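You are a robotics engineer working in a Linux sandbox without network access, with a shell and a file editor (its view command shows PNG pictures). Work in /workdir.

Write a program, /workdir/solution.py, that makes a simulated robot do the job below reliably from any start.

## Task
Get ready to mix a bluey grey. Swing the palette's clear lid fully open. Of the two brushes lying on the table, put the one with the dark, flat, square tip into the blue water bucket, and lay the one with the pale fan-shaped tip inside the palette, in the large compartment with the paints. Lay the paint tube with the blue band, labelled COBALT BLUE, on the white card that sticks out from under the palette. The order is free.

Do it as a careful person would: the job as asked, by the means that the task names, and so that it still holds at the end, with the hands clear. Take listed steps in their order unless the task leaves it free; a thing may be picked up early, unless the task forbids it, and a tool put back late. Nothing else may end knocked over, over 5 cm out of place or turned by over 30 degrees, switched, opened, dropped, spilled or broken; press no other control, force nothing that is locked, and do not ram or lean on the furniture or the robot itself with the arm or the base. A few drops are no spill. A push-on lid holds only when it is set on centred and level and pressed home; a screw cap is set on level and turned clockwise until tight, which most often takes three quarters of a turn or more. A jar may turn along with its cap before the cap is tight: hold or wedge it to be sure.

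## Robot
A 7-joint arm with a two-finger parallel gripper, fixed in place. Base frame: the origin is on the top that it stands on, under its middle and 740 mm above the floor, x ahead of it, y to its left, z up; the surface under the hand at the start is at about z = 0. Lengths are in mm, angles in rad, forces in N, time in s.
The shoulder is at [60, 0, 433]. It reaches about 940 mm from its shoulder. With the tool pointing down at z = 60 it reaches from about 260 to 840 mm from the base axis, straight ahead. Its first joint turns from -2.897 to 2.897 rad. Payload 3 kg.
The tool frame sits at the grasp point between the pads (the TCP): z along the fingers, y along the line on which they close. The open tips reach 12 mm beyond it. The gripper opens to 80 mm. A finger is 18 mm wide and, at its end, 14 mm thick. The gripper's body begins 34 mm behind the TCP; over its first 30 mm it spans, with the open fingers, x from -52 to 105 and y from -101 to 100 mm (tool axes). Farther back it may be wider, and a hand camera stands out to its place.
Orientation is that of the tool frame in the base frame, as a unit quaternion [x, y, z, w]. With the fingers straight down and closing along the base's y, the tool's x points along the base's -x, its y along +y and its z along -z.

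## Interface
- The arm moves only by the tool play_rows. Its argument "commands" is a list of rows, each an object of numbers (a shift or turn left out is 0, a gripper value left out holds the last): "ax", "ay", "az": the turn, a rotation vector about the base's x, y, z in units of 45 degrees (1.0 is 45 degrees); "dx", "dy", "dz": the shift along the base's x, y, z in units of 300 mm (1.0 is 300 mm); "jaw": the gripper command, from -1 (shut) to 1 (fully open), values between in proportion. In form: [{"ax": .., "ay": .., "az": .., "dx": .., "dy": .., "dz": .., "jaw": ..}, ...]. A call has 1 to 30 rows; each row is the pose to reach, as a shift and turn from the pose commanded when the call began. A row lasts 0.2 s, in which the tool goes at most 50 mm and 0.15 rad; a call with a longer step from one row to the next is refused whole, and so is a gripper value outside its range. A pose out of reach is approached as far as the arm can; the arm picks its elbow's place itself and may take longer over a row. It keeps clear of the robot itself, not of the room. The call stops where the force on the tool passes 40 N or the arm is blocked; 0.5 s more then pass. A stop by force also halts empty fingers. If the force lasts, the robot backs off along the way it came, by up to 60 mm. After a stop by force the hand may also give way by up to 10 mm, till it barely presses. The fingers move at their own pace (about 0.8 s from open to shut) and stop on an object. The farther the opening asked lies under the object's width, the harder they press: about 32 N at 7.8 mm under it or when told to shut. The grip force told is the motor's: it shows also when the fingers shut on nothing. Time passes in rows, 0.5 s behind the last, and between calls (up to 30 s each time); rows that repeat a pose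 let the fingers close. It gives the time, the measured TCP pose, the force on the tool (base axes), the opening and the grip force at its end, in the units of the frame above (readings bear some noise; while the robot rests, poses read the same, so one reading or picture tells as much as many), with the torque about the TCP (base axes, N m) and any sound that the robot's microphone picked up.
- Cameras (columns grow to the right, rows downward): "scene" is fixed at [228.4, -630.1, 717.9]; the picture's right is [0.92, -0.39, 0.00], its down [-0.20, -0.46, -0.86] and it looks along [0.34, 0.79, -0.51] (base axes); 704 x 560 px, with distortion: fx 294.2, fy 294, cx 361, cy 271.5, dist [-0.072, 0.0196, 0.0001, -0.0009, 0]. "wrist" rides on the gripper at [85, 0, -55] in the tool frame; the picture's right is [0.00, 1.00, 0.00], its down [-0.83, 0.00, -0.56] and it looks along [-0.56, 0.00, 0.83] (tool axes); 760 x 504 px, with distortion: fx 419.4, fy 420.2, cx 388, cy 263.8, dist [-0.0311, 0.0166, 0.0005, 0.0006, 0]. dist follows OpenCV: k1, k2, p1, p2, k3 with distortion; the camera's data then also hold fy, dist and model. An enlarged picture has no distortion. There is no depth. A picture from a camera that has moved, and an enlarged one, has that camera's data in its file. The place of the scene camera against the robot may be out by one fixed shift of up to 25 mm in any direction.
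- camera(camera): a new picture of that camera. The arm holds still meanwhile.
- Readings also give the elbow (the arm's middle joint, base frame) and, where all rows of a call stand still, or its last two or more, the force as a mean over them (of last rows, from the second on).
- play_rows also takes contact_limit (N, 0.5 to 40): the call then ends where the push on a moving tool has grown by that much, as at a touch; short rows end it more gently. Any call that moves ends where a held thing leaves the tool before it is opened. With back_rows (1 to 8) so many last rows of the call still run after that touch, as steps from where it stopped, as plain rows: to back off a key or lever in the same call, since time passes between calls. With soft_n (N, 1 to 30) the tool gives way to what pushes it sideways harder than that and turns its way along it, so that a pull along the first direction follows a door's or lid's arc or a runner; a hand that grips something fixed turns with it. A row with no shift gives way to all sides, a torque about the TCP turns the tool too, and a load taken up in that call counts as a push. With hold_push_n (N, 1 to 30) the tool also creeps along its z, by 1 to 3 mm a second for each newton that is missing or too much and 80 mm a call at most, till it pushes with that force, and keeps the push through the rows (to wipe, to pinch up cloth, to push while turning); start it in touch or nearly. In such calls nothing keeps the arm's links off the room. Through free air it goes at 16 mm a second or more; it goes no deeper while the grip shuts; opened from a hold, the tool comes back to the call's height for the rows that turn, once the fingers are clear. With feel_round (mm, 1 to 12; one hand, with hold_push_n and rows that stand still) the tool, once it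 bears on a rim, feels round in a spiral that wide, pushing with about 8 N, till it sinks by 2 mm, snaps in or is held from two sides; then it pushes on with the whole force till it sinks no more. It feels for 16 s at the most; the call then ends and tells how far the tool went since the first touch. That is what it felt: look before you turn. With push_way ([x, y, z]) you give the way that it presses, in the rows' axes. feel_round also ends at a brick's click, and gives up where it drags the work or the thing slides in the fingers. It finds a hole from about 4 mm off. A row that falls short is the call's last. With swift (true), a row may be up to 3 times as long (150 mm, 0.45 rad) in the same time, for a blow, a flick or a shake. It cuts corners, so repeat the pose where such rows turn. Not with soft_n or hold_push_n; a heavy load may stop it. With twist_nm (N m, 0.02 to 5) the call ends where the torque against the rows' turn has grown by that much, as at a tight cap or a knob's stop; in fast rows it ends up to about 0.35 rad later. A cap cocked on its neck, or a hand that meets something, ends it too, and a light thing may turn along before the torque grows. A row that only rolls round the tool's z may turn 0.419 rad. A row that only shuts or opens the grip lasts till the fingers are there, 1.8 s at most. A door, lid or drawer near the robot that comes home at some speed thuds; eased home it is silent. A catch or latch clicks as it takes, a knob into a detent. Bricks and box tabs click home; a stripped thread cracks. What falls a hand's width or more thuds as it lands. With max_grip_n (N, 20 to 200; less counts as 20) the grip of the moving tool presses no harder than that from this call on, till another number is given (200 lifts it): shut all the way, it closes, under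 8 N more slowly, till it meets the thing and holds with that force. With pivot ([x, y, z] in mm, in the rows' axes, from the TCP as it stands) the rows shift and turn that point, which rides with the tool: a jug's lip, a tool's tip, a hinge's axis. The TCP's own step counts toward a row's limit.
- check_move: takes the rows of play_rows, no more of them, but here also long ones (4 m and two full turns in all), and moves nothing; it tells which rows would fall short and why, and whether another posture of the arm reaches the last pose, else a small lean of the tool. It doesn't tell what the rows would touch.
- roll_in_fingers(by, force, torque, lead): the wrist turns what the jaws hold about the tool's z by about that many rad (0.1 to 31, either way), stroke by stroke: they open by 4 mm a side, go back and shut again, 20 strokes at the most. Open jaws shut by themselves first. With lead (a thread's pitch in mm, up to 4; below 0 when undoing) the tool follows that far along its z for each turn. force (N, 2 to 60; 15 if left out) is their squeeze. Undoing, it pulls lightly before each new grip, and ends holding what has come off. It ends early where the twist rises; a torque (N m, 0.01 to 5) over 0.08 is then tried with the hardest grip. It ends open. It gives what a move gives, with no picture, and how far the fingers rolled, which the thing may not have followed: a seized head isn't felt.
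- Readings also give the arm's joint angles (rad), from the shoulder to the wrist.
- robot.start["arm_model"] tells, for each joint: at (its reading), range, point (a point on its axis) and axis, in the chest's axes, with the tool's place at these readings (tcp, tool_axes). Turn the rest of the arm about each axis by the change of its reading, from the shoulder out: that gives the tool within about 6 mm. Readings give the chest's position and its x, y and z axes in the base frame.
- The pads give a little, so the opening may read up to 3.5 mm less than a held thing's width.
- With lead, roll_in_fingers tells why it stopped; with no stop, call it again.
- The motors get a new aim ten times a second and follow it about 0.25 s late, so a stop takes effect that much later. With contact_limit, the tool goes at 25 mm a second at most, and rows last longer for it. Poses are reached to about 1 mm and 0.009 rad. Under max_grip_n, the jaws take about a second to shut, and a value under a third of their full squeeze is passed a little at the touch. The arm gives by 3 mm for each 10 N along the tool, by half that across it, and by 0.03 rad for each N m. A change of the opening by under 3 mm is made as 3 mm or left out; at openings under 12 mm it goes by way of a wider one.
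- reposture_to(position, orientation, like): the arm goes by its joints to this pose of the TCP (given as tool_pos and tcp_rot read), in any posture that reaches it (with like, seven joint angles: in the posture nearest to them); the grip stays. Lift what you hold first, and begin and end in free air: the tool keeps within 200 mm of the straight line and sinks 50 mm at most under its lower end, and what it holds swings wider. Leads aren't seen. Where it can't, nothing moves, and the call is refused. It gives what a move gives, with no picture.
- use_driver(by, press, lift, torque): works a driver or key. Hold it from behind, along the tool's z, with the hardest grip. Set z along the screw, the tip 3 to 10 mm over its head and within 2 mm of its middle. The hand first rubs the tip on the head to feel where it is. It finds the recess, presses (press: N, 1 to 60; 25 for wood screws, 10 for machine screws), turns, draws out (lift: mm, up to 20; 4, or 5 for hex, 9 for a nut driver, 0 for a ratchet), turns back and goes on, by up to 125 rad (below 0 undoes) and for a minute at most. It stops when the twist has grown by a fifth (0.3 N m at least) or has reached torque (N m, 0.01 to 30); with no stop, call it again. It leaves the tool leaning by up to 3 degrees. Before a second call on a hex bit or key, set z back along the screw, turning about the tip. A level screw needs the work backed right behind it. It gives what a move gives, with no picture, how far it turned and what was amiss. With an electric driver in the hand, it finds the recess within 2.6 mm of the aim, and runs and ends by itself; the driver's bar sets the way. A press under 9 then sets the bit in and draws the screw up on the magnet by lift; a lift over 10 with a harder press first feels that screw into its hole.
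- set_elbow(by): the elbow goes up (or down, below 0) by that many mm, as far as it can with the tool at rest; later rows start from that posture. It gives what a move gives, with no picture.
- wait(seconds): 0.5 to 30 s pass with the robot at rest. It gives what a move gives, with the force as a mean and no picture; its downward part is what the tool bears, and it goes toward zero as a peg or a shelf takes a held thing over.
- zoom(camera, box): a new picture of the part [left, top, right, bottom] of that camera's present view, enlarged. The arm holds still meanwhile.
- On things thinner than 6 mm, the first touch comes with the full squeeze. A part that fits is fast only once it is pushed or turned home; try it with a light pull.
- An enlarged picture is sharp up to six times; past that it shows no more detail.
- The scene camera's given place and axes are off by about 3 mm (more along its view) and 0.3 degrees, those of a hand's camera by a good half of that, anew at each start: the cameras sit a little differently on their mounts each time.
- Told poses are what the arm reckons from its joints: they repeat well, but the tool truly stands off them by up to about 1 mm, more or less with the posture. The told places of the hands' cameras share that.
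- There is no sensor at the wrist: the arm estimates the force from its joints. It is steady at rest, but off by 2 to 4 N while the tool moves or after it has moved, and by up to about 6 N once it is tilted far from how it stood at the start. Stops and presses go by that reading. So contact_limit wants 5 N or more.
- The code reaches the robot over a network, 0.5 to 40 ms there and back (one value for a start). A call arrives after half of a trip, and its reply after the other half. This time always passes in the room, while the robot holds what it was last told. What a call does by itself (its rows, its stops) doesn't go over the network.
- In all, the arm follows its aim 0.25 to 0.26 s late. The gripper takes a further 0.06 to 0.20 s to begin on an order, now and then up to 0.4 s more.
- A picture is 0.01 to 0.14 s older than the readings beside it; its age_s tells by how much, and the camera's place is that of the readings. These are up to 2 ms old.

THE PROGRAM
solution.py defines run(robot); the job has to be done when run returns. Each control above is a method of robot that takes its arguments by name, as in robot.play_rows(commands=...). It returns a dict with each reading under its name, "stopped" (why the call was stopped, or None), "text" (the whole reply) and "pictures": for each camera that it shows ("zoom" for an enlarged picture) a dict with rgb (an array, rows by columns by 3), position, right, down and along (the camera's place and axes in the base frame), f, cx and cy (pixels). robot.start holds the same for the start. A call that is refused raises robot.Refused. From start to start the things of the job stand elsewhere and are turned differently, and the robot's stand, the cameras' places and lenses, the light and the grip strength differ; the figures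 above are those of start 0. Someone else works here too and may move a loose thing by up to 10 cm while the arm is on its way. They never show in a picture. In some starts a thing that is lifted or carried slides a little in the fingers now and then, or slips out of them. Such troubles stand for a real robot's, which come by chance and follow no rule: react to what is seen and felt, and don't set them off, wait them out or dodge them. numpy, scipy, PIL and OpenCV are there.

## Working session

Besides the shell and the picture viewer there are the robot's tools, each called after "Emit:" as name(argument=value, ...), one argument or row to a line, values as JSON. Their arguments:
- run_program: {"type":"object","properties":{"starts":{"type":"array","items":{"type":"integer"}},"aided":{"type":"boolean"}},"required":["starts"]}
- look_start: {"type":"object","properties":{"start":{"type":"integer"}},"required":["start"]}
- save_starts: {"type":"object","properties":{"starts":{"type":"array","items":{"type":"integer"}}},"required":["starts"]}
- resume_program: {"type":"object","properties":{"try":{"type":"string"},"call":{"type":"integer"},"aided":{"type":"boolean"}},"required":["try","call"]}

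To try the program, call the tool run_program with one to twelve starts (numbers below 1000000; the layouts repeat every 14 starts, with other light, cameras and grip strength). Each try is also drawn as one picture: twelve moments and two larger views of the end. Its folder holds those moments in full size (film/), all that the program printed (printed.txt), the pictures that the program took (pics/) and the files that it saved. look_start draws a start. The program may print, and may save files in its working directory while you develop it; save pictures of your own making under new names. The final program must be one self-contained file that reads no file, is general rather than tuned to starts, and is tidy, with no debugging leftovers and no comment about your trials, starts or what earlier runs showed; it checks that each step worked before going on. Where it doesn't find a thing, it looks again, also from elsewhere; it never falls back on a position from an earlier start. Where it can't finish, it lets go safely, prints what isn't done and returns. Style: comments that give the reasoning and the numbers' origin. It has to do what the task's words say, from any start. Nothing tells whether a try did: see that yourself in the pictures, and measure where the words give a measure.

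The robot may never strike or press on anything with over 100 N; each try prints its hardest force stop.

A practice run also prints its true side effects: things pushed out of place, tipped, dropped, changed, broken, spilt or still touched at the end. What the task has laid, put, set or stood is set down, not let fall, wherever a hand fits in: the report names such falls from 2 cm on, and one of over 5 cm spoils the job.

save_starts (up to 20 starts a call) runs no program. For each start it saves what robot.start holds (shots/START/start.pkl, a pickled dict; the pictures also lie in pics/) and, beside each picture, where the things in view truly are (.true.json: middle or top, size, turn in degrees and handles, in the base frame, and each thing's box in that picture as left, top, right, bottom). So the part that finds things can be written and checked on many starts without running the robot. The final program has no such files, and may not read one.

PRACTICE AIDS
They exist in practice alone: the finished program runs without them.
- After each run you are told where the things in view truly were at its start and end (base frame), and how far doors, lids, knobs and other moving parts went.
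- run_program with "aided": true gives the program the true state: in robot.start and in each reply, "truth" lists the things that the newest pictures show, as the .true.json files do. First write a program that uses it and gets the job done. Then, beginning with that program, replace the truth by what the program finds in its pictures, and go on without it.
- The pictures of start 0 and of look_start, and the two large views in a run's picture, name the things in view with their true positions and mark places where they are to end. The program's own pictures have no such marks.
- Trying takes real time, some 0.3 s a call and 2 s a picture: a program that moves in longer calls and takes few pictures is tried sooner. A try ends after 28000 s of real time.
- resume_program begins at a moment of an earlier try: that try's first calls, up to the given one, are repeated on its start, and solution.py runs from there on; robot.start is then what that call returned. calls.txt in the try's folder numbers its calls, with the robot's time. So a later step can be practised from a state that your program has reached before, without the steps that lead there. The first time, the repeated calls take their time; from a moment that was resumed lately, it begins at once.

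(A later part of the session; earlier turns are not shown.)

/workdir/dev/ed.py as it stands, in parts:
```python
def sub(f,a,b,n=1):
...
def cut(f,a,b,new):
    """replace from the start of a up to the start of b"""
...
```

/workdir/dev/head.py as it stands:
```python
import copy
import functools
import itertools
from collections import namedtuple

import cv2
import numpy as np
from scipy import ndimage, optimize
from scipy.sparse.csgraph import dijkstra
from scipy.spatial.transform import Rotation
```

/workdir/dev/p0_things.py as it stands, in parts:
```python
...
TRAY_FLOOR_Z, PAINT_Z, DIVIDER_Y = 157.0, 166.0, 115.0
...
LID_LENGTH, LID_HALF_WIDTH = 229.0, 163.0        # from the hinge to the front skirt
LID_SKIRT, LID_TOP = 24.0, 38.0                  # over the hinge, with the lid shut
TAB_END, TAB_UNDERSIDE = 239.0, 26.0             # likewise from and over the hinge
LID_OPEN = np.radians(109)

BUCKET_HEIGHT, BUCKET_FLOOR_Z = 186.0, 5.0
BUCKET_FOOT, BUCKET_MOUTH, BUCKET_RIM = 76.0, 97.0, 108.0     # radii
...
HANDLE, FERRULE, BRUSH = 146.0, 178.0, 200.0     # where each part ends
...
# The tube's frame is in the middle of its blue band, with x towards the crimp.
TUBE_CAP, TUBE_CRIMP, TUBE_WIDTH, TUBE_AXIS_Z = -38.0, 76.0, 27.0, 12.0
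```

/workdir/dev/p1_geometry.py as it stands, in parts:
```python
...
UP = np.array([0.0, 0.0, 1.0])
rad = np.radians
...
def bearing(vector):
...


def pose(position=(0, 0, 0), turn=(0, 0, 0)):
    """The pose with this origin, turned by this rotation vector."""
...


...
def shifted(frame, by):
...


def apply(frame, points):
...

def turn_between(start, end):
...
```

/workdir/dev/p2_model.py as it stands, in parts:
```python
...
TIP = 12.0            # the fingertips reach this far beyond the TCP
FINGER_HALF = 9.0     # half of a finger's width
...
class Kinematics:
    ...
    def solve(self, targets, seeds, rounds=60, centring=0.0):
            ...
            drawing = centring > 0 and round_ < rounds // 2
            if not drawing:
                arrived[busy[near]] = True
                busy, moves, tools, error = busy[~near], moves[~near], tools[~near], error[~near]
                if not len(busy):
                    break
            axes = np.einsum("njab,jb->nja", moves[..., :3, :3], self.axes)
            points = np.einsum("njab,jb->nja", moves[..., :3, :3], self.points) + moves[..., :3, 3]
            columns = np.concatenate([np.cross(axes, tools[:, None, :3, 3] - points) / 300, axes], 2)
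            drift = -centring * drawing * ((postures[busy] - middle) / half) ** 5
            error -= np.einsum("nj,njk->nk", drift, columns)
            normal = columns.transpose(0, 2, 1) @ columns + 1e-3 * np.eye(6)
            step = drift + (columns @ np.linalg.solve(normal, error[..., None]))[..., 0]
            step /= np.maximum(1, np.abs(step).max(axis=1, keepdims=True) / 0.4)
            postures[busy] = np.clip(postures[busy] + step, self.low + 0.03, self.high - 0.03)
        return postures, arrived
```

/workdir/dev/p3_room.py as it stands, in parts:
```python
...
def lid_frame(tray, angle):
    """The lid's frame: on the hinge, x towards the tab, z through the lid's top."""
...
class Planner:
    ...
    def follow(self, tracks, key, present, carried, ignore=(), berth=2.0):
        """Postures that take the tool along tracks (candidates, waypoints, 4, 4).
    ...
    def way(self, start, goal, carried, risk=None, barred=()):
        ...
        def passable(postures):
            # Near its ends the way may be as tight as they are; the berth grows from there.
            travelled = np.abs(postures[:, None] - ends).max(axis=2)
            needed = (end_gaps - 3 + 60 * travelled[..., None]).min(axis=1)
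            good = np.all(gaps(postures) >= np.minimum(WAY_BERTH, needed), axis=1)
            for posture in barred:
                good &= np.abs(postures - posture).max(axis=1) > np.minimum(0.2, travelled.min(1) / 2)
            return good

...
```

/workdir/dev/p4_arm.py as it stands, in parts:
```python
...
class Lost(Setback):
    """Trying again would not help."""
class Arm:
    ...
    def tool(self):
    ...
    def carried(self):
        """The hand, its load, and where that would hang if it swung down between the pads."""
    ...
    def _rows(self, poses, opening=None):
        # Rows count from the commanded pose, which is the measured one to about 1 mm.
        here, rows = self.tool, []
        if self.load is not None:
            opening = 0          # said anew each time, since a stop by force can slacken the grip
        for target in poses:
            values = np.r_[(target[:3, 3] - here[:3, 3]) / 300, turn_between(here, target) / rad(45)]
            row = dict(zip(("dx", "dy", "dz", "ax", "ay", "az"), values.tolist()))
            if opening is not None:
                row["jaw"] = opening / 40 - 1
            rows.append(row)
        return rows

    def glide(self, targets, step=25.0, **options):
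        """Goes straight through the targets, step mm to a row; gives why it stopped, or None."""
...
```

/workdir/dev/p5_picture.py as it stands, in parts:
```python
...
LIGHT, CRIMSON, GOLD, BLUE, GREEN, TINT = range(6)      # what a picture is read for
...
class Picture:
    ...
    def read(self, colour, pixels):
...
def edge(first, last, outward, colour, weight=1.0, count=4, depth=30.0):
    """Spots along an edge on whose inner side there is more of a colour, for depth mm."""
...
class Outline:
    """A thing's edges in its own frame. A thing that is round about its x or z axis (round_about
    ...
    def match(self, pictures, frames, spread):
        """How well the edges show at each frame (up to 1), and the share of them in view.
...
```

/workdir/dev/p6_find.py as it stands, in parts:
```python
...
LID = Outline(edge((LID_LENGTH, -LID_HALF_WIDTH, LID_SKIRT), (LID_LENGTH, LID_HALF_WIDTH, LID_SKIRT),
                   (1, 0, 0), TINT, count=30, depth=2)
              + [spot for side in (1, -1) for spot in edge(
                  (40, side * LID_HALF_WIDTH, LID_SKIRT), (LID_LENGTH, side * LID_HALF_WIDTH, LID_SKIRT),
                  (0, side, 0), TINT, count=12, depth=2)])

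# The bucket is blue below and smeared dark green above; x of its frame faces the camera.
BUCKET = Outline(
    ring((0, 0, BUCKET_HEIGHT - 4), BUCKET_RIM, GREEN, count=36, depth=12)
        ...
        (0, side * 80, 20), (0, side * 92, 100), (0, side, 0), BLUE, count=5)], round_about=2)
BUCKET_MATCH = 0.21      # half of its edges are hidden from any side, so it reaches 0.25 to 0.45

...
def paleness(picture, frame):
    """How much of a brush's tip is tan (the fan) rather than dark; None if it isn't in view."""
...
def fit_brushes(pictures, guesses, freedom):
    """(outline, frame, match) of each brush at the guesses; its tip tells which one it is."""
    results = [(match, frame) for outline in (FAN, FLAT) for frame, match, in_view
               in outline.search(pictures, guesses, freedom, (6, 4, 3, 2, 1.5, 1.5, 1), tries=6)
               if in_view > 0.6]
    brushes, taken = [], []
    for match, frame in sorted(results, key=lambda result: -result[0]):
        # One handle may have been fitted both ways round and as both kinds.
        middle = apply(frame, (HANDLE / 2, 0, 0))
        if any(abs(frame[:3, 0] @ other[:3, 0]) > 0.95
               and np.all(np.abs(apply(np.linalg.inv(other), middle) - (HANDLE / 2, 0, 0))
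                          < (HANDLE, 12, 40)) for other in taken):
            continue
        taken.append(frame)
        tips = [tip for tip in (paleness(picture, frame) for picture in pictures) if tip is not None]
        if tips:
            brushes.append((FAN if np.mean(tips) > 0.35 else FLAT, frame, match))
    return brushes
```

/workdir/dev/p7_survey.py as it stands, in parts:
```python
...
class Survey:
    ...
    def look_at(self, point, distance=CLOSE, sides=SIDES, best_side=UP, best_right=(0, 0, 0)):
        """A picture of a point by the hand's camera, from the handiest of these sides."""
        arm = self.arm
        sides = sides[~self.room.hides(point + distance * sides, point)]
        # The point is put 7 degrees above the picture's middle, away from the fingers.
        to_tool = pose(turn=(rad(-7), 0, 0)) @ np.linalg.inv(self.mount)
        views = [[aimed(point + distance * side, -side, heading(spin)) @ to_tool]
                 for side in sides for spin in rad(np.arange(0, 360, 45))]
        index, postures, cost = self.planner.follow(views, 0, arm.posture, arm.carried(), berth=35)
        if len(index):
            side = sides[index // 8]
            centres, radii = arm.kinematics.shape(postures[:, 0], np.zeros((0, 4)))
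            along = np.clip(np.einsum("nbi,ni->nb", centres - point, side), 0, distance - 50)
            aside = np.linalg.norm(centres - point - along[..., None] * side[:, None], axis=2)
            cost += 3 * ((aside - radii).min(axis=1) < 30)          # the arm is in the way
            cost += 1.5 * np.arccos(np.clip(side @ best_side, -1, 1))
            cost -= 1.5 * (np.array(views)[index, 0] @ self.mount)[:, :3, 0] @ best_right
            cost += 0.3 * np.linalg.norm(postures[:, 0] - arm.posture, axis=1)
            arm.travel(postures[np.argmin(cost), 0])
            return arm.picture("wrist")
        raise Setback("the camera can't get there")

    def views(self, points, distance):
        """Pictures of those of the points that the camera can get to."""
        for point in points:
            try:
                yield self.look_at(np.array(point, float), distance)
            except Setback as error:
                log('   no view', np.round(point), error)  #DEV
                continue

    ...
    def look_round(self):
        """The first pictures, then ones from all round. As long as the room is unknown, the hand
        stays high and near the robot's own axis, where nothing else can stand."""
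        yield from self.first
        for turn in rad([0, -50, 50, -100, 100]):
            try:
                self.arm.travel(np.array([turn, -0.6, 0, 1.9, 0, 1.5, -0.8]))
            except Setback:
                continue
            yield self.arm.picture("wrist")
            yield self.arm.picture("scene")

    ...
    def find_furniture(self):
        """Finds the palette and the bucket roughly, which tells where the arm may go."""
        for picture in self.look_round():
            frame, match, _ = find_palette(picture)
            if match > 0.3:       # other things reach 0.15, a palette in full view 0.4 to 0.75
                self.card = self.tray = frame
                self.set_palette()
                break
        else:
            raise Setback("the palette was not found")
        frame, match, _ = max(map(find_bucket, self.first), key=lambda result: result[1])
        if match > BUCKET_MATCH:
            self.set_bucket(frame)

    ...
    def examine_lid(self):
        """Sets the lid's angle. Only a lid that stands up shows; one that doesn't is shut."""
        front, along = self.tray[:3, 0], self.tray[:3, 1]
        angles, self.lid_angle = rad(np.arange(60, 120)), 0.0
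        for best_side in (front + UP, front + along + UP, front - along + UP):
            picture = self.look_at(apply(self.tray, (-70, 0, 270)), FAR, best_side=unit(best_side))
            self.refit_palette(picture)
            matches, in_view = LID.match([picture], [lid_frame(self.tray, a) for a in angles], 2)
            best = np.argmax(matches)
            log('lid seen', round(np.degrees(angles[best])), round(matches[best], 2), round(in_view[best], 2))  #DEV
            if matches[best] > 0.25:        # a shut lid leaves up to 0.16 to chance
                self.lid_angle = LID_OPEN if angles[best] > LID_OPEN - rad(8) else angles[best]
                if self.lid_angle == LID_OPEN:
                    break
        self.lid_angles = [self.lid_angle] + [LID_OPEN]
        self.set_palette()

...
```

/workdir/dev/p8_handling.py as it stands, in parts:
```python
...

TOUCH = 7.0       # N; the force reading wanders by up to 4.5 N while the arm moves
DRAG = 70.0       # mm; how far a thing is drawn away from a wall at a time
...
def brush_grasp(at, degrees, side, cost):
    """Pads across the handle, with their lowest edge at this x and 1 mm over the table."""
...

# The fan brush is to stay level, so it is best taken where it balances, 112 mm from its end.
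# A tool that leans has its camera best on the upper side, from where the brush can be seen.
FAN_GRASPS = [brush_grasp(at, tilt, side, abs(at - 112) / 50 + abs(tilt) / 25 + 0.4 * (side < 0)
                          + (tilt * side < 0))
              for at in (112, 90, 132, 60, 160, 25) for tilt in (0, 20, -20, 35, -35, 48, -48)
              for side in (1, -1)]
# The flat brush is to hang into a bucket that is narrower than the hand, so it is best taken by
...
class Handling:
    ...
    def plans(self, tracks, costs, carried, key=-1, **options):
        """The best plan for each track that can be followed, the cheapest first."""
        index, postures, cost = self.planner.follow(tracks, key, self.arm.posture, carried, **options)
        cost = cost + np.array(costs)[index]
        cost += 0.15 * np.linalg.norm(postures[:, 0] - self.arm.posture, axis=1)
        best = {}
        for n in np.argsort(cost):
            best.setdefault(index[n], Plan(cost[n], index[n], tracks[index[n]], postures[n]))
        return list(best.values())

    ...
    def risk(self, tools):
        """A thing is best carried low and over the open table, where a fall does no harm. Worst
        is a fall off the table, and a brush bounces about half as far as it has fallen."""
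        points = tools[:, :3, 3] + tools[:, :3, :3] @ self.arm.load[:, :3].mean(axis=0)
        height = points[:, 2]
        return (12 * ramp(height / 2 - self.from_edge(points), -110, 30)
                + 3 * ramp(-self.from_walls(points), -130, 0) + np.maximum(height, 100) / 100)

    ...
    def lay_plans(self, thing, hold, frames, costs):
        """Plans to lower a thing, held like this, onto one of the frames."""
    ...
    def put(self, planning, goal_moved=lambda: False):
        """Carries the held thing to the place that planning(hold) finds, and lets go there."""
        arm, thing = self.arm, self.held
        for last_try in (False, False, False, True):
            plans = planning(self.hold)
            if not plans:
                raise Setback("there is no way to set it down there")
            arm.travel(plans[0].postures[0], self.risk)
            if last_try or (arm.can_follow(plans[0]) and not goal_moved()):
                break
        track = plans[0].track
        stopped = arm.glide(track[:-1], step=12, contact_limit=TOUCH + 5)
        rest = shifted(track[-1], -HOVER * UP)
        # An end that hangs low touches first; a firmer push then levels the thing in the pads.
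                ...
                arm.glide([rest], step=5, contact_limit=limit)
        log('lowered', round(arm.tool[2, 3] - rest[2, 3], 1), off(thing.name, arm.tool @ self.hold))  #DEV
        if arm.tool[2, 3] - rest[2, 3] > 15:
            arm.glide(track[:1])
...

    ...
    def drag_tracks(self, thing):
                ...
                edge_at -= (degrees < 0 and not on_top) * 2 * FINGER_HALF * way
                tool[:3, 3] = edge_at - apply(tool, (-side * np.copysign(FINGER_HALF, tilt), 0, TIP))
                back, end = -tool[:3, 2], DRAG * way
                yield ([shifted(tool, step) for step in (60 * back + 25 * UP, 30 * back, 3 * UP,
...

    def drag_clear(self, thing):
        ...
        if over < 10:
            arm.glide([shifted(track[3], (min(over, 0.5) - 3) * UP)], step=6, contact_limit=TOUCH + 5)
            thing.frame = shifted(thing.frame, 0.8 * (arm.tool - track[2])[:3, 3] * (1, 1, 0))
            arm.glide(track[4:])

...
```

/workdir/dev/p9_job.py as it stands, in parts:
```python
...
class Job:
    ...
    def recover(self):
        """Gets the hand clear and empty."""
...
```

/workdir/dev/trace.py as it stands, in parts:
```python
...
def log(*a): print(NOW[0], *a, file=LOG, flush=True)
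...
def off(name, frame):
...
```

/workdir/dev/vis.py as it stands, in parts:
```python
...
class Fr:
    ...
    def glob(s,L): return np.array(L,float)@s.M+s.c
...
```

```bash
cd /workdir; cat dev/p9_job.py
```

```text
# --------------------------------------------------------------------------------------
# The job.
# --------------------------------------------------------------------------------------

TRIES = 16        # for each part of the job; a drag or a change of grasp takes up one too
REGRASP_GAIN = 2.5      # in the plans' costs: as much as letting go 30 mm deeper in the bucket


class Job:
    def __init__(self, robot):
        self.arm = Arm(robot)
        self.tube = tube_thing()
        self.fan = brush_thing("fan brush", FAN, tip_radius=18, ferrule_width=10)
        self.flat = brush_thing("flat brush", FLAT, tip_radius=9, ferrule_width=18)
        self.survey = Survey(self.arm, [self.tube, self.fan, self.flat])
        self.handling = Handling(self.arm, self.survey)
        self.room = self.arm.planner.room
        self.bucket_in_scene = NOTHING

    # Each of the following steps looks first. It gives True if it finds its part done;
    # otherwise it does what it can, and is called again to see what came of that.

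    def prepare(self):
        survey = self.survey
        if survey.card is None:
            survey.find_furniture()
        survey.calibrate()
        if survey.bucket is None:
            survey.examine_bucket()
        for thing in survey.things:
            thing.frame = next((frame for picture in survey.first
                                for frame in survey.glimpse(thing, picture)), None)
            log('rough', thing.name, off(thing.name, thing.frame))  #DEV
        return True

    # ---- The lid ----

    def lid_track(self, yaw, slide):
        """The shut fingers go under the tab, lift it, and push it over the top."""
        tray = self.survey.tray
        # They point 15 degrees down, so that the hand clears the card, with the camera up.
        tool = tray @ pose(turn=-UP * yaw) @ leaning(rad(-75), -1)
        tool[:3, 3] = 0
        corner = -14 * np.sign(np.round(tool[:3, 1] @ tray[:3, 0], 3))     # the leading one
        hook = apply(tool, (FINGER_HALF, corner, TIP))
        # The lid's angle, and the fingertips' upper edge from and over the hinge. That edge
        # only ever moves away from the hinge: the other way it would catch on the skirt, and
        # the tray slides at a push too light to be felt. Past 85 degrees the lid falls open.
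        stations = [(0, 275, 17), (0, 225, 17), (3, 225, 23), (14, 227, 24), (26, 229, 25),
                    (38, 231, 26), (50, 232, 26), (62, 233, 26), (72, 234, 26), (82, 235, 26),
                    (92, 235, 26)]
        track = [shifted(tool, apply(lid_frame(tray, rad(angle)), (
            out, -10 * np.sign(yaw) + slide * ramp(angle, 26, 74), over)) - hook)
            for angle, out, over in stations]
        return track + [shifted(track[-1], 70 * tray[:3, 0])]

    def open_lid(self):
        arm, survey = self.arm, self.survey
        if LID_OPEN in survey.lid_angles:
            survey.examine_lid()
            if survey.lid_angle == LID_OPEN:
                return True
        ways = [(yaw, slide) for yaw in (0, 15, -15, 30, -30, 40) for slide in (0, -40, 40)]
        plans = self.handling.plans([self.lid_track(rad(yaw), slide) for yaw, slide in ways],
                                    [abs(yaw) / 40 + abs(slide) / 200 for yaw, slide in ways],
                                    hand_balls(0), key=1, ignore=("lid", "tray"))
        if not plans:
            raise Setback("the lid's tab is out of reach")
        track = plans[0].track
        log('lid', ways[plans[0].index], round(plans[0].cost, 2))  #DEV
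        arm.set_opening(0)
        arm.travel(plans[0].postures[0])
        if not arm.can_follow(plans[0]):
            raise Setback("the arm can't follow the lid")
        arm.glide(track[:1])
        if arm.glide(track[1:2], step=5, contact_limit=TOUCH + 1):
            arm.glide(track[:1], step=10)
            raise Setback("the fingers did not get under the tab")
        survey.lid_angles = [0.0, LID_OPEN]
        survey.set_palette()
        arm.glide(track[2:3], step=2)          # slowly, lest a catch makes the lid jump
        arm.glide(track[3:9], step=14)
        arm.glide(track[9:11], step=5)         # slowly, so that it tips over without a swing
        arm.wait(1)
        arm.glide(track[11:])
        return False

    # ---- Bringing a thing to its place ----

    def bring(self, thing, grasps, planning, goal_moved):
        """Takes a thing with the grasp that best suits both ends of its way, and sets it down.

        planning(hold) gives the plans for setting it down. If a much better grasp could be had
        elsewhere, the thing is first laid there; if none can be had, it is dragged out.
        """
        handling = self.handling

        @functools.cache
        def setting_cost(index):
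            plans = planning(np.linalg.inv(grasps[index].tool))
            return plans[0].cost if plans else np.inf

        best, least = None, np.inf
        for pick in handling.pick_plans(thing, thing.frame, grasps)[:8]:
            if pick.cost + 1 < least and pick.cost + setting_cost(pick.index) < least:
                best, least = pick, pick.cost + setting_cost(pick.index)
        log('bring', thing.name, best and (best.index, round(best.cost, 2), round(least - best.cost, 2)))  #DEV
        if best is None or not thing.handled:
            limit = setting_cost(best.index) - REGRASP_GAIN if best else np.inf
            favourites = np.argsort([grasp.cost for grasp in grasps])[:4]
            wanted = [grasps[n] for n in favourites if limit > 0 and setting_cost(n) < limit]
            any_grasps = TUBE_GRASPS if thing is self.tube else FAN_GRASPS
            if wanted and handling.shift_to_handy_place(thing, any_grasps, wanted):
                return
            if best is None and not wanted:
                raise Lost("its place is out of reach")
            if best is None:
                return handling.drag_clear(thing)
        handling.pick(thing, grasps[best.index], best)
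        handling.put(planning, goal_moved)

    def palette_moved(self):
        before = self.survey.tray
        self.survey.refit_palette(self.arm.picture("wrist"))
        if np.abs(self.survey.tray - before).max() > 6:
            return True
        self.survey.tray = before       # the same within the camera's errors
        self.survey.set_palette()
        return False

    def locate(self, thing):
        if not self.survey.find(thing):
            raise Lost("it was not found")

    # ---- The tube ----

    def tube_plans(self, hold):
        # The free strip of the card is 70 mm wide. The tube goes 43 mm from the tray, which
        # leaves the opened fingers 3 mm, and its crimp 8 mm to the card's edge.
        card = self.survey.card
        frames, costs = [], []
        for y, cost in ((CARD_Y[0] + 27, 0), (CARD_Y[0] + 22, 1), (CARD_Y[1] - 27, 2)):
            for x, turn in itertools.product((10, 40, -20), (0, np.pi)):
                frames.append(card @ pose((x, y, CARD_Z + TUBE_AXIS_Z + 1), UP * turn)
                              @ pose((-20, 0, 0)))
                costs.append(cost + abs(x - 10) / 100)
        return self.handling.lay_plans(self.tube, hold, frames, costs)

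    def lay_tube(self):
        self.locate(self.tube)
        x, y, z = apply(np.linalg.inv(self.survey.card), self.tube.middle(self.tube.frame))
        beside = np.abs(apply(np.linalg.inv(self.survey.tray), self.tube.frame[:3, 3]))
        if (CARD_X[0] + 30 < x < CARD_X[1] - 30 and CARD_Y[0] + 10 < y < CARD_Y[1] - 10
                and abs(z - CARD_Z - TUBE_AXIS_Z) < 14
                and (beside[0] > TRAY_X + 8 or beside[1] > TRAY_Y + 8)):
            return True
        self.bring(self.tube, TUBE_GRASPS, self.tube_plans, self.palette_moved)
        return False

    # ---- The fan brush ----

    def fan_plans(self, hold):
        # The large compartment is 260 mm long but only as wide as the brush is long. The ways to
        # lie: where the tip is, where it points and a cost. The first keep it out of the paint.
        ways = [(-8, 92, 90, 0), (-8, 92, 105, 0.5), (-62, -116, -120, 0.8),
                (10, 80, 90, 1.5), (10, -120, -90, 1.5), (40, 80, 90, 2), (40, -120, -90, 2),
                (52, 70, 65, 2), (52, -110, -65, 2)]
        frames = [self.survey.tray @ pose((x, y, PAINT_Z + 1), UP * rad(turn)) @ pose((-BRUSH, 0, 0))
                  for x, y, turn, _ in ways]
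        return self.handling.lay_plans(self.fan, hold, frames, [way[3] for way in ways])

    def lay_fan(self):
        if self.survey.lid_angle < LID_OPEN:
            raise Lost("the lid is not open")
        self.locate(self.fan)
        if self.survey.in_tray(self.fan.balls(self.fan.frame)[:, :3]):
            return True
        self.bring(self.fan, FAN_GRASPS, self.fan_plans, self.palette_moved)
        return False

    # ---- The flat brush ----

    def dip_track(self, tool, hold, centring):
        """The way down into the bucket. A brush held by its end may have sagged between the pads,
        so the mouth is entered in a place that takes in the tip at any sag of up to 40 degrees.
        From there on the bucket's wall guides it."""
        tip = apply(hold, (BRUSH, 0, 0))
        tips = apply(tool, [apply(pose(turn=(0, -np.sign(tip[0]) * sag, 0)), tip)
                            for sag in rad([0, 18, 40])])
        aside = centring * (self.survey.bucket[:3, 3] - tips[1]) * (1, 1, 0)
        high = BUCKET_HEIGHT + 38 - tips[:, 2].min()
        low = max(BUCKET_HEIGHT - 10 - tips[:, 2].max(), 30)
        return ([shifted(tool, aside + up * UP) for up in (high, (high + low) / 2)]
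                + [shifted(tool, HOVER * UP + part * (aside + (low - HOVER) * UP))
                   for part in (1, 0.7, 0.4, 0.18, 0)])

    def flat_plans(self, hold):
        """The hand is wider than the bucket's mouth, so only part of it dips in. Of many random
        poses of the brush, those are kept in which it all fits, with the tip near the bottom."""
        random, count = np.random.default_rng(0), 12000
        gap = 8 + 100 * random.random(count) ** 2
        lean, turn, roll, around = (random.random((4, count)).T * (0.8, 7, 7, 7)).T
        brushes = np.tile(np.eye(4), (count, 1, 1))
        brushes[:, :3, :3] = Rotation.from_euler("ZYX", np.c_[turn, np.pi / 2 - lean, roll]).as_matrix()
        off_centre = 65 * np.sqrt(random.random(count))
        tips = np.c_[off_centre * np.cos(around), off_centre * np.sin(around), BUCKET_FLOOR_Z + gap]
        brushes[:, :3, 3] = self.survey.bucket[:3, 3] + tips - BRUSH * brushes[:, :3, 0]
        tools = brushes @ np.linalg.inv(hold)
        # The brush may lie a few degrees off in the pads, so its tip needs more room.
        brush = self.flat.balls(hold)
        brush[:, 3] += self.flat.body[:, 0] / 25
        carried = np.vstack([hand_balls(20), brush])
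        stretch = np.linalg.norm(tools[:, :3, 3] - 210 * tools[:, :3, 2]
                                 - self.arm.kinematics.shoulder, axis=1)
        costs = gap / 12 + np.maximum(0, stretch - 680) / 60
        chosen = np.nonzero(stretch < 800)[0]
        points = carried[:, :3] @ tools[chosen, :3, :3].transpose(0, 2, 1) + tools[chosen, None, :3, 3]
        gaps = self.room.distance(points, {"bucket", "chest", "card", "easel"}) - carried[:, 3]
        chosen = chosen[gaps.min(axis=1) > 8]
        chosen = chosen[np.argsort(costs[chosen])]
        for batch, centring in itertools.product((chosen[:80], chosen[80::4][:120]), (1, 0.4)):
            tracks = [self.dip_track(tools[n], hold, centring) for n in batch]
            plans = self.handling.plans(tracks, costs[batch] + 1 - centring, carried,
                                        ignore=("table",), berth=6)
            if plans:
                log('   dip gap', round(gap[batch[plans[0].index]]), 'lean', round(np.degrees(lean[batch[plans[0].index]])), centring, round(plans[0].cost, 2))  #DEV
                return plans
        return []

    def rim_plans(self, hold):
        """For a bucket that the hand can't get to: the brush is held over the rim with its
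        balance as far inside as the arm reaches, so that it tips in by itself. A little
        higher up, nearer to the shoulder's level, the arm reaches a little farther."""
        centre = self.survey.bucket[:3, 3]
        rim = (pose(centre + BUCKET_HEIGHT * UP, UP * bearing(centre - self.arm.kinematics.shoulder))
               @ pose((3 - BUCKET_RIM, 0, 0)))
        frames, costs = [], []
        for inside, gap, dip in itertools.product(range(36, 6, -2), (5, 22, 40), (0, -5)):
            frames.append(rim @ pose((0, 0, gap), (0, rad(dip), 0)) @ pose((inside - BALANCE, 0, 0)))
            costs.append((36 - inside) / 2 + gap / 20)
        plans = self.handling.lay_plans(self.flat, hold, frames, costs)
        log('rim', plans and (list(itertools.product(range(36, 6, -2), (5, 22, 40), (0, -5)))[plans[0].index], plans[0].postures[-1].round(2)))  #DEV
        return plans

    def bucket_moved(self):
        """The hand's camera can't see the bucket from over it, but the scene camera can. Its place
        is not known well enough to aim by, but two of its pictures show any change."""
        before, self.bucket_in_scene = self.bucket_in_scene, find_bucket(self.arm.picture("scene"))
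        (old, old_match, _), (new, new_match, _) = before, self.bucket_in_scene
        log('bucket again', round(old_match, 2), round(new_match, 2), old is not None and new is not None and (new - old)[:2, 3].round())  #DEV
        if min(old_match, new_match) < BUCKET_MATCH or np.linalg.norm(new - old) < 20:
            return False        # the same, or hidden by the arm
        self.survey.examine_bucket()
        return True

    def dip_flat(self):
        survey, flat = self.survey, self.flat
        if flat.handled and np.linalg.norm(
                (flat.middle(flat.frame) - survey.bucket[:3, 3])[:2]) < BUCKET_RIM:
            # It left the fingers there. The water is too murky to show it, so it is looked
            # for round about: if it lies nowhere else, it has gone in.
            if not survey.find_beside(flat, survey.bucket[:3, 3]):
                return True
        survey.examine_bucket()
        self.locate(flat)
        self.bucket_in_scene = find_bucket(self.arm.picture("scene"))
        if self.flat_plans(np.linalg.inv(FLAT_GRASPS[0].tool)):
            self.bring(flat, FLAT_GRASPS, self.flat_plans, self.bucket_moved)
        else:
            self.bring(flat, END_GRASPS, self.rim_plans, self.bucket_moved)
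        return False

    # ---- All of it ----

    def attempt(self, step):
        """Repeats a step till it finds its part done. Gives None then, else what went wrong."""
        trouble = "it did not stay"
        for _ in range(TRIES):
            try:
                if step():
                    return None
            except Lost as error:
                log('LOST', step.__name__, error)  #DEV
                return str(error)
            except (Setback, self.arm.robot.Refused) as error:
                log('SETBACK', step.__name__, error)  #DEV
                trouble = str(error)
                self.recover()
        return trouble

    def recover(self):
        """Gets the hand clear and empty."""
        handling = self.handling
        for set_down in (handling.put_aside, handling.put_aside, handling.put_down_here, None):
            try:
                handling.back_off()
                if handling.held is not None and set_down is not None:
                    set_down()
                return
            except (Setback, self.arm.robot.Refused):
                continue


def run(robot):
    job = Job(robot)
    trace(job.arm, robot.start)  #DEV
    trouble = job.attempt(job.prepare)
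    if trouble:
        print(f"Nothing is done, as {trouble}.")
        return
    parts = {job.open_lid: "opening the lid",
             job.lay_tube: "laying the tube on the card",
             job.lay_fan: "laying the fan brush in the palette",
             job.dip_flat: "putting the flat brush into the bucket"}
    for step in parts:
        job.attempt(step)
    # What was done first has to hold at the end too, and what failed gets another chance.
    for step, part in parts.items():
        trouble = job.attempt(step)
        if trouble:
            print(f"Not done: {part}, as {trouble}.")
```

```bash
cd /workdir; cat dev/ed.py; python3 -m pyflakes --version 2>&1 | head -1; python3 -m pycodestyle --version 2>&1 | head -1
cat > dev/final.py <<'EOF'
"""Builds the final file from the parts, without development lines, and checks it."""
import ast, glob, re, sys
parts = ['/workdir/dev/head.py'] + sorted(glob.glob('/workdir/dev/p[0-9]_*.py'))
text = '\n\n\n'.join(''.join(l for l in open(p) if '#DEV' not in l).strip('\n') for p in parts) + '\n'
text = text.replace('except Setback as error:\n                continue', 'except Setback:\n                continue')
out = sys.argv[1] if len(sys.argv) > 1 else '/workdir/tmp/final.py'
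open(out, 'w').write(text)
tree = ast.parse(text)
for n, l in enumerate(text.split('\n'), 1):
    if len(l) > 100: print('long', n, len(l), l.strip()[:60])
    if l != l.rstrip(): print('trailing', n)
loads = {n.id for n in ast.walk(tree) if isinstance(n, ast.Name) and isinstance(n.ctx, ast.Load)}
attrs = {n.attr for n in ast.walk(tree) if isinstance(n, ast.Attribute) and isinstance(n.ctx, ast.Load)}
for node in tree.body:
    names = []
    if isinstance(node, (ast.Import, ast.ImportFrom)): names = [a.asname or a.name for a in node.names]
    elif isinstance(node, (ast.FunctionDef, ast.ClassDef)): names = [node.name]
    elif isinstance(node, ast.Assign): names = [n.id for t in node.targets for n in ast.walk(t) if isinstance(n, ast.Name)]
    for n in names:
        if n not in loads and n != 'run': print('unused', n)
    if isinstance(node, ast.ClassDef):
        for f in node.body:
            if isinstance(f, ast.FunctionDef) and not f.name.startswith('__') and f.name not in attrs: print('unused method', f.name)
for n in ast.walk(tree):
    if isinstance(n, ast.Attribute) and isinstance(n.ctx, ast.Store) and n.attr not in attrs: print('unused attr', n.attr)
import builtins
stores = {n.id for n in ast.walk(tree) if isinstance(n, ast.Name) and isinstance(n.ctx, ast.Store)} | {n.name for n in ast.walk(tree) if isinstance(n, (ast.FunctionDef, ast.ClassDef, ast.ExceptHandler))} | {n.arg for n in ast.walk(tree) if isinstance(n, ast.arg)} | {(a.asname or a.name) for n in ast.walk(tree) if isinstance(n, (ast.Import, ast.ImportFrom)) for a in n.names}
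for n in loads - stores - set(dir(builtins)): print('undefined', n)
for f in ast.walk(tree):
    if isinstance(f, ast.FunctionDef):
        l = {n.id for n in ast.walk(f) if isinstance(n, ast.Name) and isinstance(n.ctx, ast.Load)}
        s = {n.id for n in ast.walk(f) if isinstance(n, ast.Name) and isinstance(n.ctx, ast.Store)} | {n.name for n in ast.walk(f) if isinstance(n, ast.ExceptHandler) and n.name} | {a.arg for a in f.args.args}
        for n in s - l - {'_', 'self'}: print('unused local', f.name, n)
print(len(text.split('\n')), 'lines')
EOF
python3 dev/final.py
```

```text
def sub(f,a,b,n=1):
    p='/workdir/dev/'+f; s=open(p).read(); assert s.count(a)==n,(f,a[:60],s.count(a)); open(p,'w').write(s.replace(a,b))
def cut(f,a,b,new):
    """replace from the start of a up to the start of b"""
    p='/workdir/dev/'+f; s=open(p).read(); i=s.index(a); j=s.index(b,i+1) if b else len(s); open(p,'w').write(s[:i]+new+s[j:])
python3.13: No module named pyflakes
python3.13: No module named pycodestyle
long 220 101 columns = np.concatenate([np.cross(axes, tools[:, None, :3, 
long 442 102 good &= np.abs(postures - posture).max(axis=1) > np.minimum(
long 559 101 values = np.r_[(target[:3, 3] - here[:3, 3]) / 300, turn_bet
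long 877 101 LID = Outline(edge((LID_LENGTH, -LID_HALF_WIDTH, LID_SKIRT),
long 880 105 (40, side * LID_HALF_WIDTH, LID_SKIRT), (LID_LENGTH, side * 
long 1021 101 tips = [tip for tip in (paleness(picture, frame) for picture
long 1395 102 index, postures, cost = self.planner.follow(tracks, key, sel
long 1619 101 tool[:3, 3] = edge_at - apply(tool, (-side * np.copysign(FIN
long 1642 102 arm.glide([shifted(track[3], (min(over, 0.5) - 3) * UP)], st
long 1831 101 frames = [self.survey.tray @ pose((x, y, PAINT_Z + 1), UP * 
long 1867 104 brushes[:, :3, :3] = Rotation.from_euler("ZYX", np.c_[turn, 
long 1880 103 points = carried[:, :3] @ tools[chosen, :3, :3].transpose(0,
long 1897 101 rim = (pose(centre + BUCKET_HEIGHT * UP, UP * bearing(centre
long 1901 101 frames.append(rim @ pose((0, 0, gap), (0, rad(dip), 0)) @ po
unused optimize
unused TAB_UNDERSIDE
unused TUBE_CRIMP
unused TUBE_WIDTH
unused attr name
unused local examine_lid in_view
unused local put thing
1979 lines
```

```bash
cd /workdir; cat > dev/head.py <<'EOF'
"""Gets ready to mix a bluey grey: opens the palette's lid, lays the cobalt blue tube on the card,
lays the fan brush among the paints and puts the flat brush into the water bucket.

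Each thing is known by its outline, which is fitted to the pictures; two close pictures by the
hand's camera give its pose. The arm's moves are planned against a coarse model of the room that is
placed by what was seen. Every part of the job is a step that looks first and acts only if its part
isn't done, so a slip or a moved thing is dealt with by running the same step again.
"""

import copy
import functools
import itertools
from collections import namedtuple

import cv2
import numpy as np
from scipy import ndimage
from scipy.sparse.csgraph import dijkstra
from scipy.spatial.transform import Rotation

EOF
cat > tmp/e.py <<'EOF'
exec(open('/workdir/dev/ed.py').read())
sub('p0_things.py', "TAB_END, TAB_UNDERSIDE = 239.0, 26.0             # likewise from and over the hinge\nLID_OPEN = np.radians(109)",
    "TAB_END = 239.0                                  # from the hinge; its underside is 26 over it\nLID_OPEN = np.radians(109)                       # where the hinge stops it")
sub('p0_things.py', "TUBE_CAP, TUBE_CRIMP, TUBE_WIDTH, TUBE_AXIS_Z = -38.0, 76.0, 27.0, 12.0",
    "TUBE_CAP = -38.0                                 # the crimp ends at 76; the band is 27 wide\nTUBE_AXIS_Z = 12.0")
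sub('p2_model.py', """            columns = np.concatenate([np.cross(axes, tools[:, None, :3, 3] - points) / 300, axes], 2)
""", """            levers = (tools[:, None, :3, 3] - points) / 300
            columns = np.concatenate([np.cross(axes, levers), axes], axis=2)
""")
sub('p3_room.py', """            for posture in barred:
                good &= np.abs(postures - posture).max(axis=1) > np.minimum(0.2, travelled.min(1) / 2)
""", """            shunned = np.minimum(0.2, travelled.min(axis=1) / 2)
            for posture in barred:
                good &= np.abs(postures - posture).max(axis=1) > shunned
""")
sub('p4_arm.py', """            values = np.r_[(target[:3, 3] - here[:3, 3]) / 300, turn_between(here, target) / rad(45)]
""", """            values = np.r_[(target - here)[:3, 3] / 300, turn_between(here, target) / rad(45)]
""")
cut('p6_find.py', "LID = Outline(", "\n# The bucket is blue", """LID = Outline(
    edge((LID_LENGTH, -LID_HALF_WIDTH, LID_SKIRT), (LID_LENGTH, LID_HALF_WIDTH, LID_SKIRT),
         (1, 0, 0), TINT, count=30, depth=2)
    + [spot for y in (LID_HALF_WIDTH, -LID_HALF_WIDTH) for spot in edge(
        (40, y, LID_SKIRT), (LID_LENGTH, y, LID_SKIRT), (0, y, 0), TINT, count=12, depth=2)])
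""")
sub('p6_find.py', """        tips = [tip for tip in (paleness(picture, frame) for picture in pictures) if tip is not None]
""", """        tips = [paleness(picture, frame) for picture in pictures]
        tips = [tip for tip in tips if tip is not None]
""")
sub('p6_find.py', "BUCKET_MATCH = 0.21      # half of its edges are hidden from any side, so it reaches 0.25 to 0.45",
    "BUCKET_MATCH = 0.21      # low, as half of its edges are hidden from any one side")
sub('p7_survey.py', "if match > 0.3:       # other things reach 0.15, a palette in full view 0.4 to 0.75",
    "if match > 0.3:       # half of its edges, at the contrast of a distant view")
sub('p7_survey.py', """            matches, in_view = LID.match([picture], [lid_frame(self.tray, a) for a in angles], 2)
""", """            matches, _ = LID.match([picture], [lid_frame(self.tray, a) for a in angles], 2)
""")
sub('p7_survey.py', ", round(in_view[best], 2))  #DEV", ")  #DEV")
sub('p7_survey.py', "if matches[best] > 0.25:        # a shut lid leaves up to 0.16 to chance",
    "if matches[best] > 0.25:        # more than the easel's own edges can give")
sub('p7_survey.py', """            except Setback as error:
                log('   no view', np.round(point), error)  #DEV
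                continue""", """            except Setback:
                log('   no view', np.round(point))  #DEV
                continue""")
sub('p8_handling.py', "# N; the force reading wanders by up to 4.5 N while the arm moves", "# N; well over the 2 to 4 N by which the moving arm's force reading is off")
sub('p8_handling.py', """        index, postures, cost = self.planner.follow(tracks, key, self.arm.posture, carried, **options)
        cost = cost + np.array(costs)[index]
        cost += 0.15 * np.linalg.norm(postures[:, 0] - self.arm.posture, axis=1)
""", """        present = self.arm.posture
        index, postures, cost = self.planner.follow(tracks, key, present, carried, **options)
        cost = cost + np.array(costs)[index]
        cost += 0.15 * np.linalg.norm(postures[:, 0] - present, axis=1)
""")
sub('p8_handling.py', """                tool[:3, 3] = edge_at - apply(tool, (-side * np.copysign(FINGER_HALF, tilt), 0, TIP))
""", """                lowest = (-side * np.copysign(FINGER_HALF, tilt), 0, TIP)
                tool[:3, 3] = edge_at - apply(tool, lowest)
""")
sub('p8_handling.py', """            arm.glide([shifted(track[3], (min(over, 0.5) - 3) * UP)], step=6, contact_limit=TOUCH + 5)
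""", """            end = shifted(track[3], (min(over, 0.5) - 3) * UP)
            arm.glide([end], step=6, contact_limit=TOUCH + 5)
""")
sub('p8_handling.py', """        arm, thing = self.arm, self.held
        for last_try in""", """        arm = self.arm
        for last_try in""")
sub('p8_handling.py', "off(thing.name, arm.tool @ self.hold))  #DEV", "off(self.held.name, arm.tool @ self.hold))  #DEV")
sub('p8_handling.py', """# The fan brush is to stay level, so it is best taken where it balances, 112 mm from its end.
# A tool that leans has its camera best on the upper side, from where the brush can be seen.
FAN_GRASPS = [brush_grasp(at, tilt, side, abs(at - 112) / 50 + abs(tilt) / 25 + 0.4 * (side < 0)
                          + (tilt * side < 0))
              for at in (112, 90, 132, 60, 160, 25) for tilt in (0, 20, -20, 35, -35, 48, -48)
""", """# The fan brush is to stay level, so it is best taken where it balances. A tool that leans has
# its camera best on the upper side, from where the brush can be seen.
FAN_GRASPS = [brush_grasp(at, tilt, side, abs(at - BALANCE) / 50 + abs(tilt) / 25
                          + 0.4 * (side < 0) + (tilt * side < 0))
              for at in (BALANCE, 90, 132, 60, 160, 25) for tilt in (0, 20, -20, 35, -35, 48, -48)
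""")
sub('p8_handling.py', "is a fall off the table, and a brush bounces about half as far as it has fallen.", "is a fall off the table; a brush may bounce half as far as it has fallen.")
sub('p9_job.py', """        frames = [self.survey.tray @ pose((x, y, PAINT_Z + 1), UP * rad(turn)) @ pose((-BRUSH, 0, 0))
""", """        tray = self.survey.tray
        frames = [tray @ pose((x, y, PAINT_Z + 1), UP * rad(turn)) @ pose((-BRUSH, 0, 0))
""")
sub('p9_job.py', """        brushes[:, :3, :3] = Rotation.from_euler("ZYX", np.c_[turn, np.pi / 2 - lean, roll]).as_matrix()
""", """        angles = np.c_[turn, np.pi / 2 - lean, roll]
        brushes[:, :3, :3] = Rotation.from_euler("ZYX", angles).as_matrix()
""")
sub('p9_job.py', """        points = carried[:, :3] @ tools[chosen, :3, :3].transpose(0, 2, 1) + tools[chosen, None, :3, 3]
""", """        near = tools[chosen]
        points = carried[:, :3] @ near[:, :3, :3].transpose(0, 2, 1) + near[:, None, :3, 3]
""")
sub('p9_job.py', """        rim = (pose(centre + BUCKET_HEIGHT * UP, UP * bearing(centre - self.arm.kinematics.shoulder))
               @ pose((3 - BUCKET_RIM, 0, 0)))
""", """        outward = bearing(centre - self.arm.kinematics.shoulder)
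        rim = pose(centre + BUCKET_HEIGHT * UP, UP * outward) @ pose((3 - BUCKET_RIM, 0, 0))
""")
sub('p9_job.py', """            frames.append(rim @ pose((0, 0, gap), (0, rad(dip), 0)) @ pose((inside - BALANCE, 0, 0)))
""", """            over_rim = rim @ pose((0, 0, gap), (0, rad(dip), 0))
            frames.append(over_rim @ pose((inside - BALANCE, 0, 0)))
""")
sub('p9_job.py', """        plans = self.handling.lay_plans(self.flat, hold, frames, costs)
        log('rim', plans and (list(itertools.product(range(36, 6, -2), (5, 22, 40), (0, -5)))[plans[0].index], plans[0].postures[-1].round(2)))  #DEV
        return plans
""", """        return self.handling.lay_plans(self.flat, hold, frames, costs)
""")
sub('p9_job.py', 'raise Lost("it was not found")', 'raise Lost(f"the {thing.name} was not found")')
sub('p9_job.py', """            except Lost as error:
                log('LOST', step.__name__, error)  #DEV
                return str(error)
            except (Setback, self.arm.robot.Refused) as error:
                log('SETBACK', step.__name__, error)  #DEV
                trouble = str(error)
                self.recover()
        return trouble
""", """            except (Setback, self.arm.robot.Refused) as error:
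                log('LOST' if isinstance(error, Lost) else 'SETBACK', step.__name__, error)  #DEV
                trouble = str(error)
                self.recover()
                if isinstance(error, Lost):
                    break
        return trouble
""")
EOF
python3 tmp/e.py; python3 dev/final.py; grep -n -i -E "trial|earlier|start [0-9]|layout|runs? " tmp/final.py
```

```text
1998 lines
822:        """Improves a frame by random trials that close in on the best ones.
980:    """The brushes, either way round, whose handles run through a point in this direction."""
```

```bash
cd /workdir; sed -i 's/by random trials that close in/by random samples that close in/' dev/p5_picture.py; python3 dev/final.py /workdir/solution.py; grep -n -E "open\(|pickle|log\(|truth|DEV" solution.py; cp solution.py tmp/final_v1.py
```

```text
1998 lines
674:    logs = np.log(cv2.GaussianBlur(rgb.astype(np.float32), (0, 0), 0.7) + 10)
```

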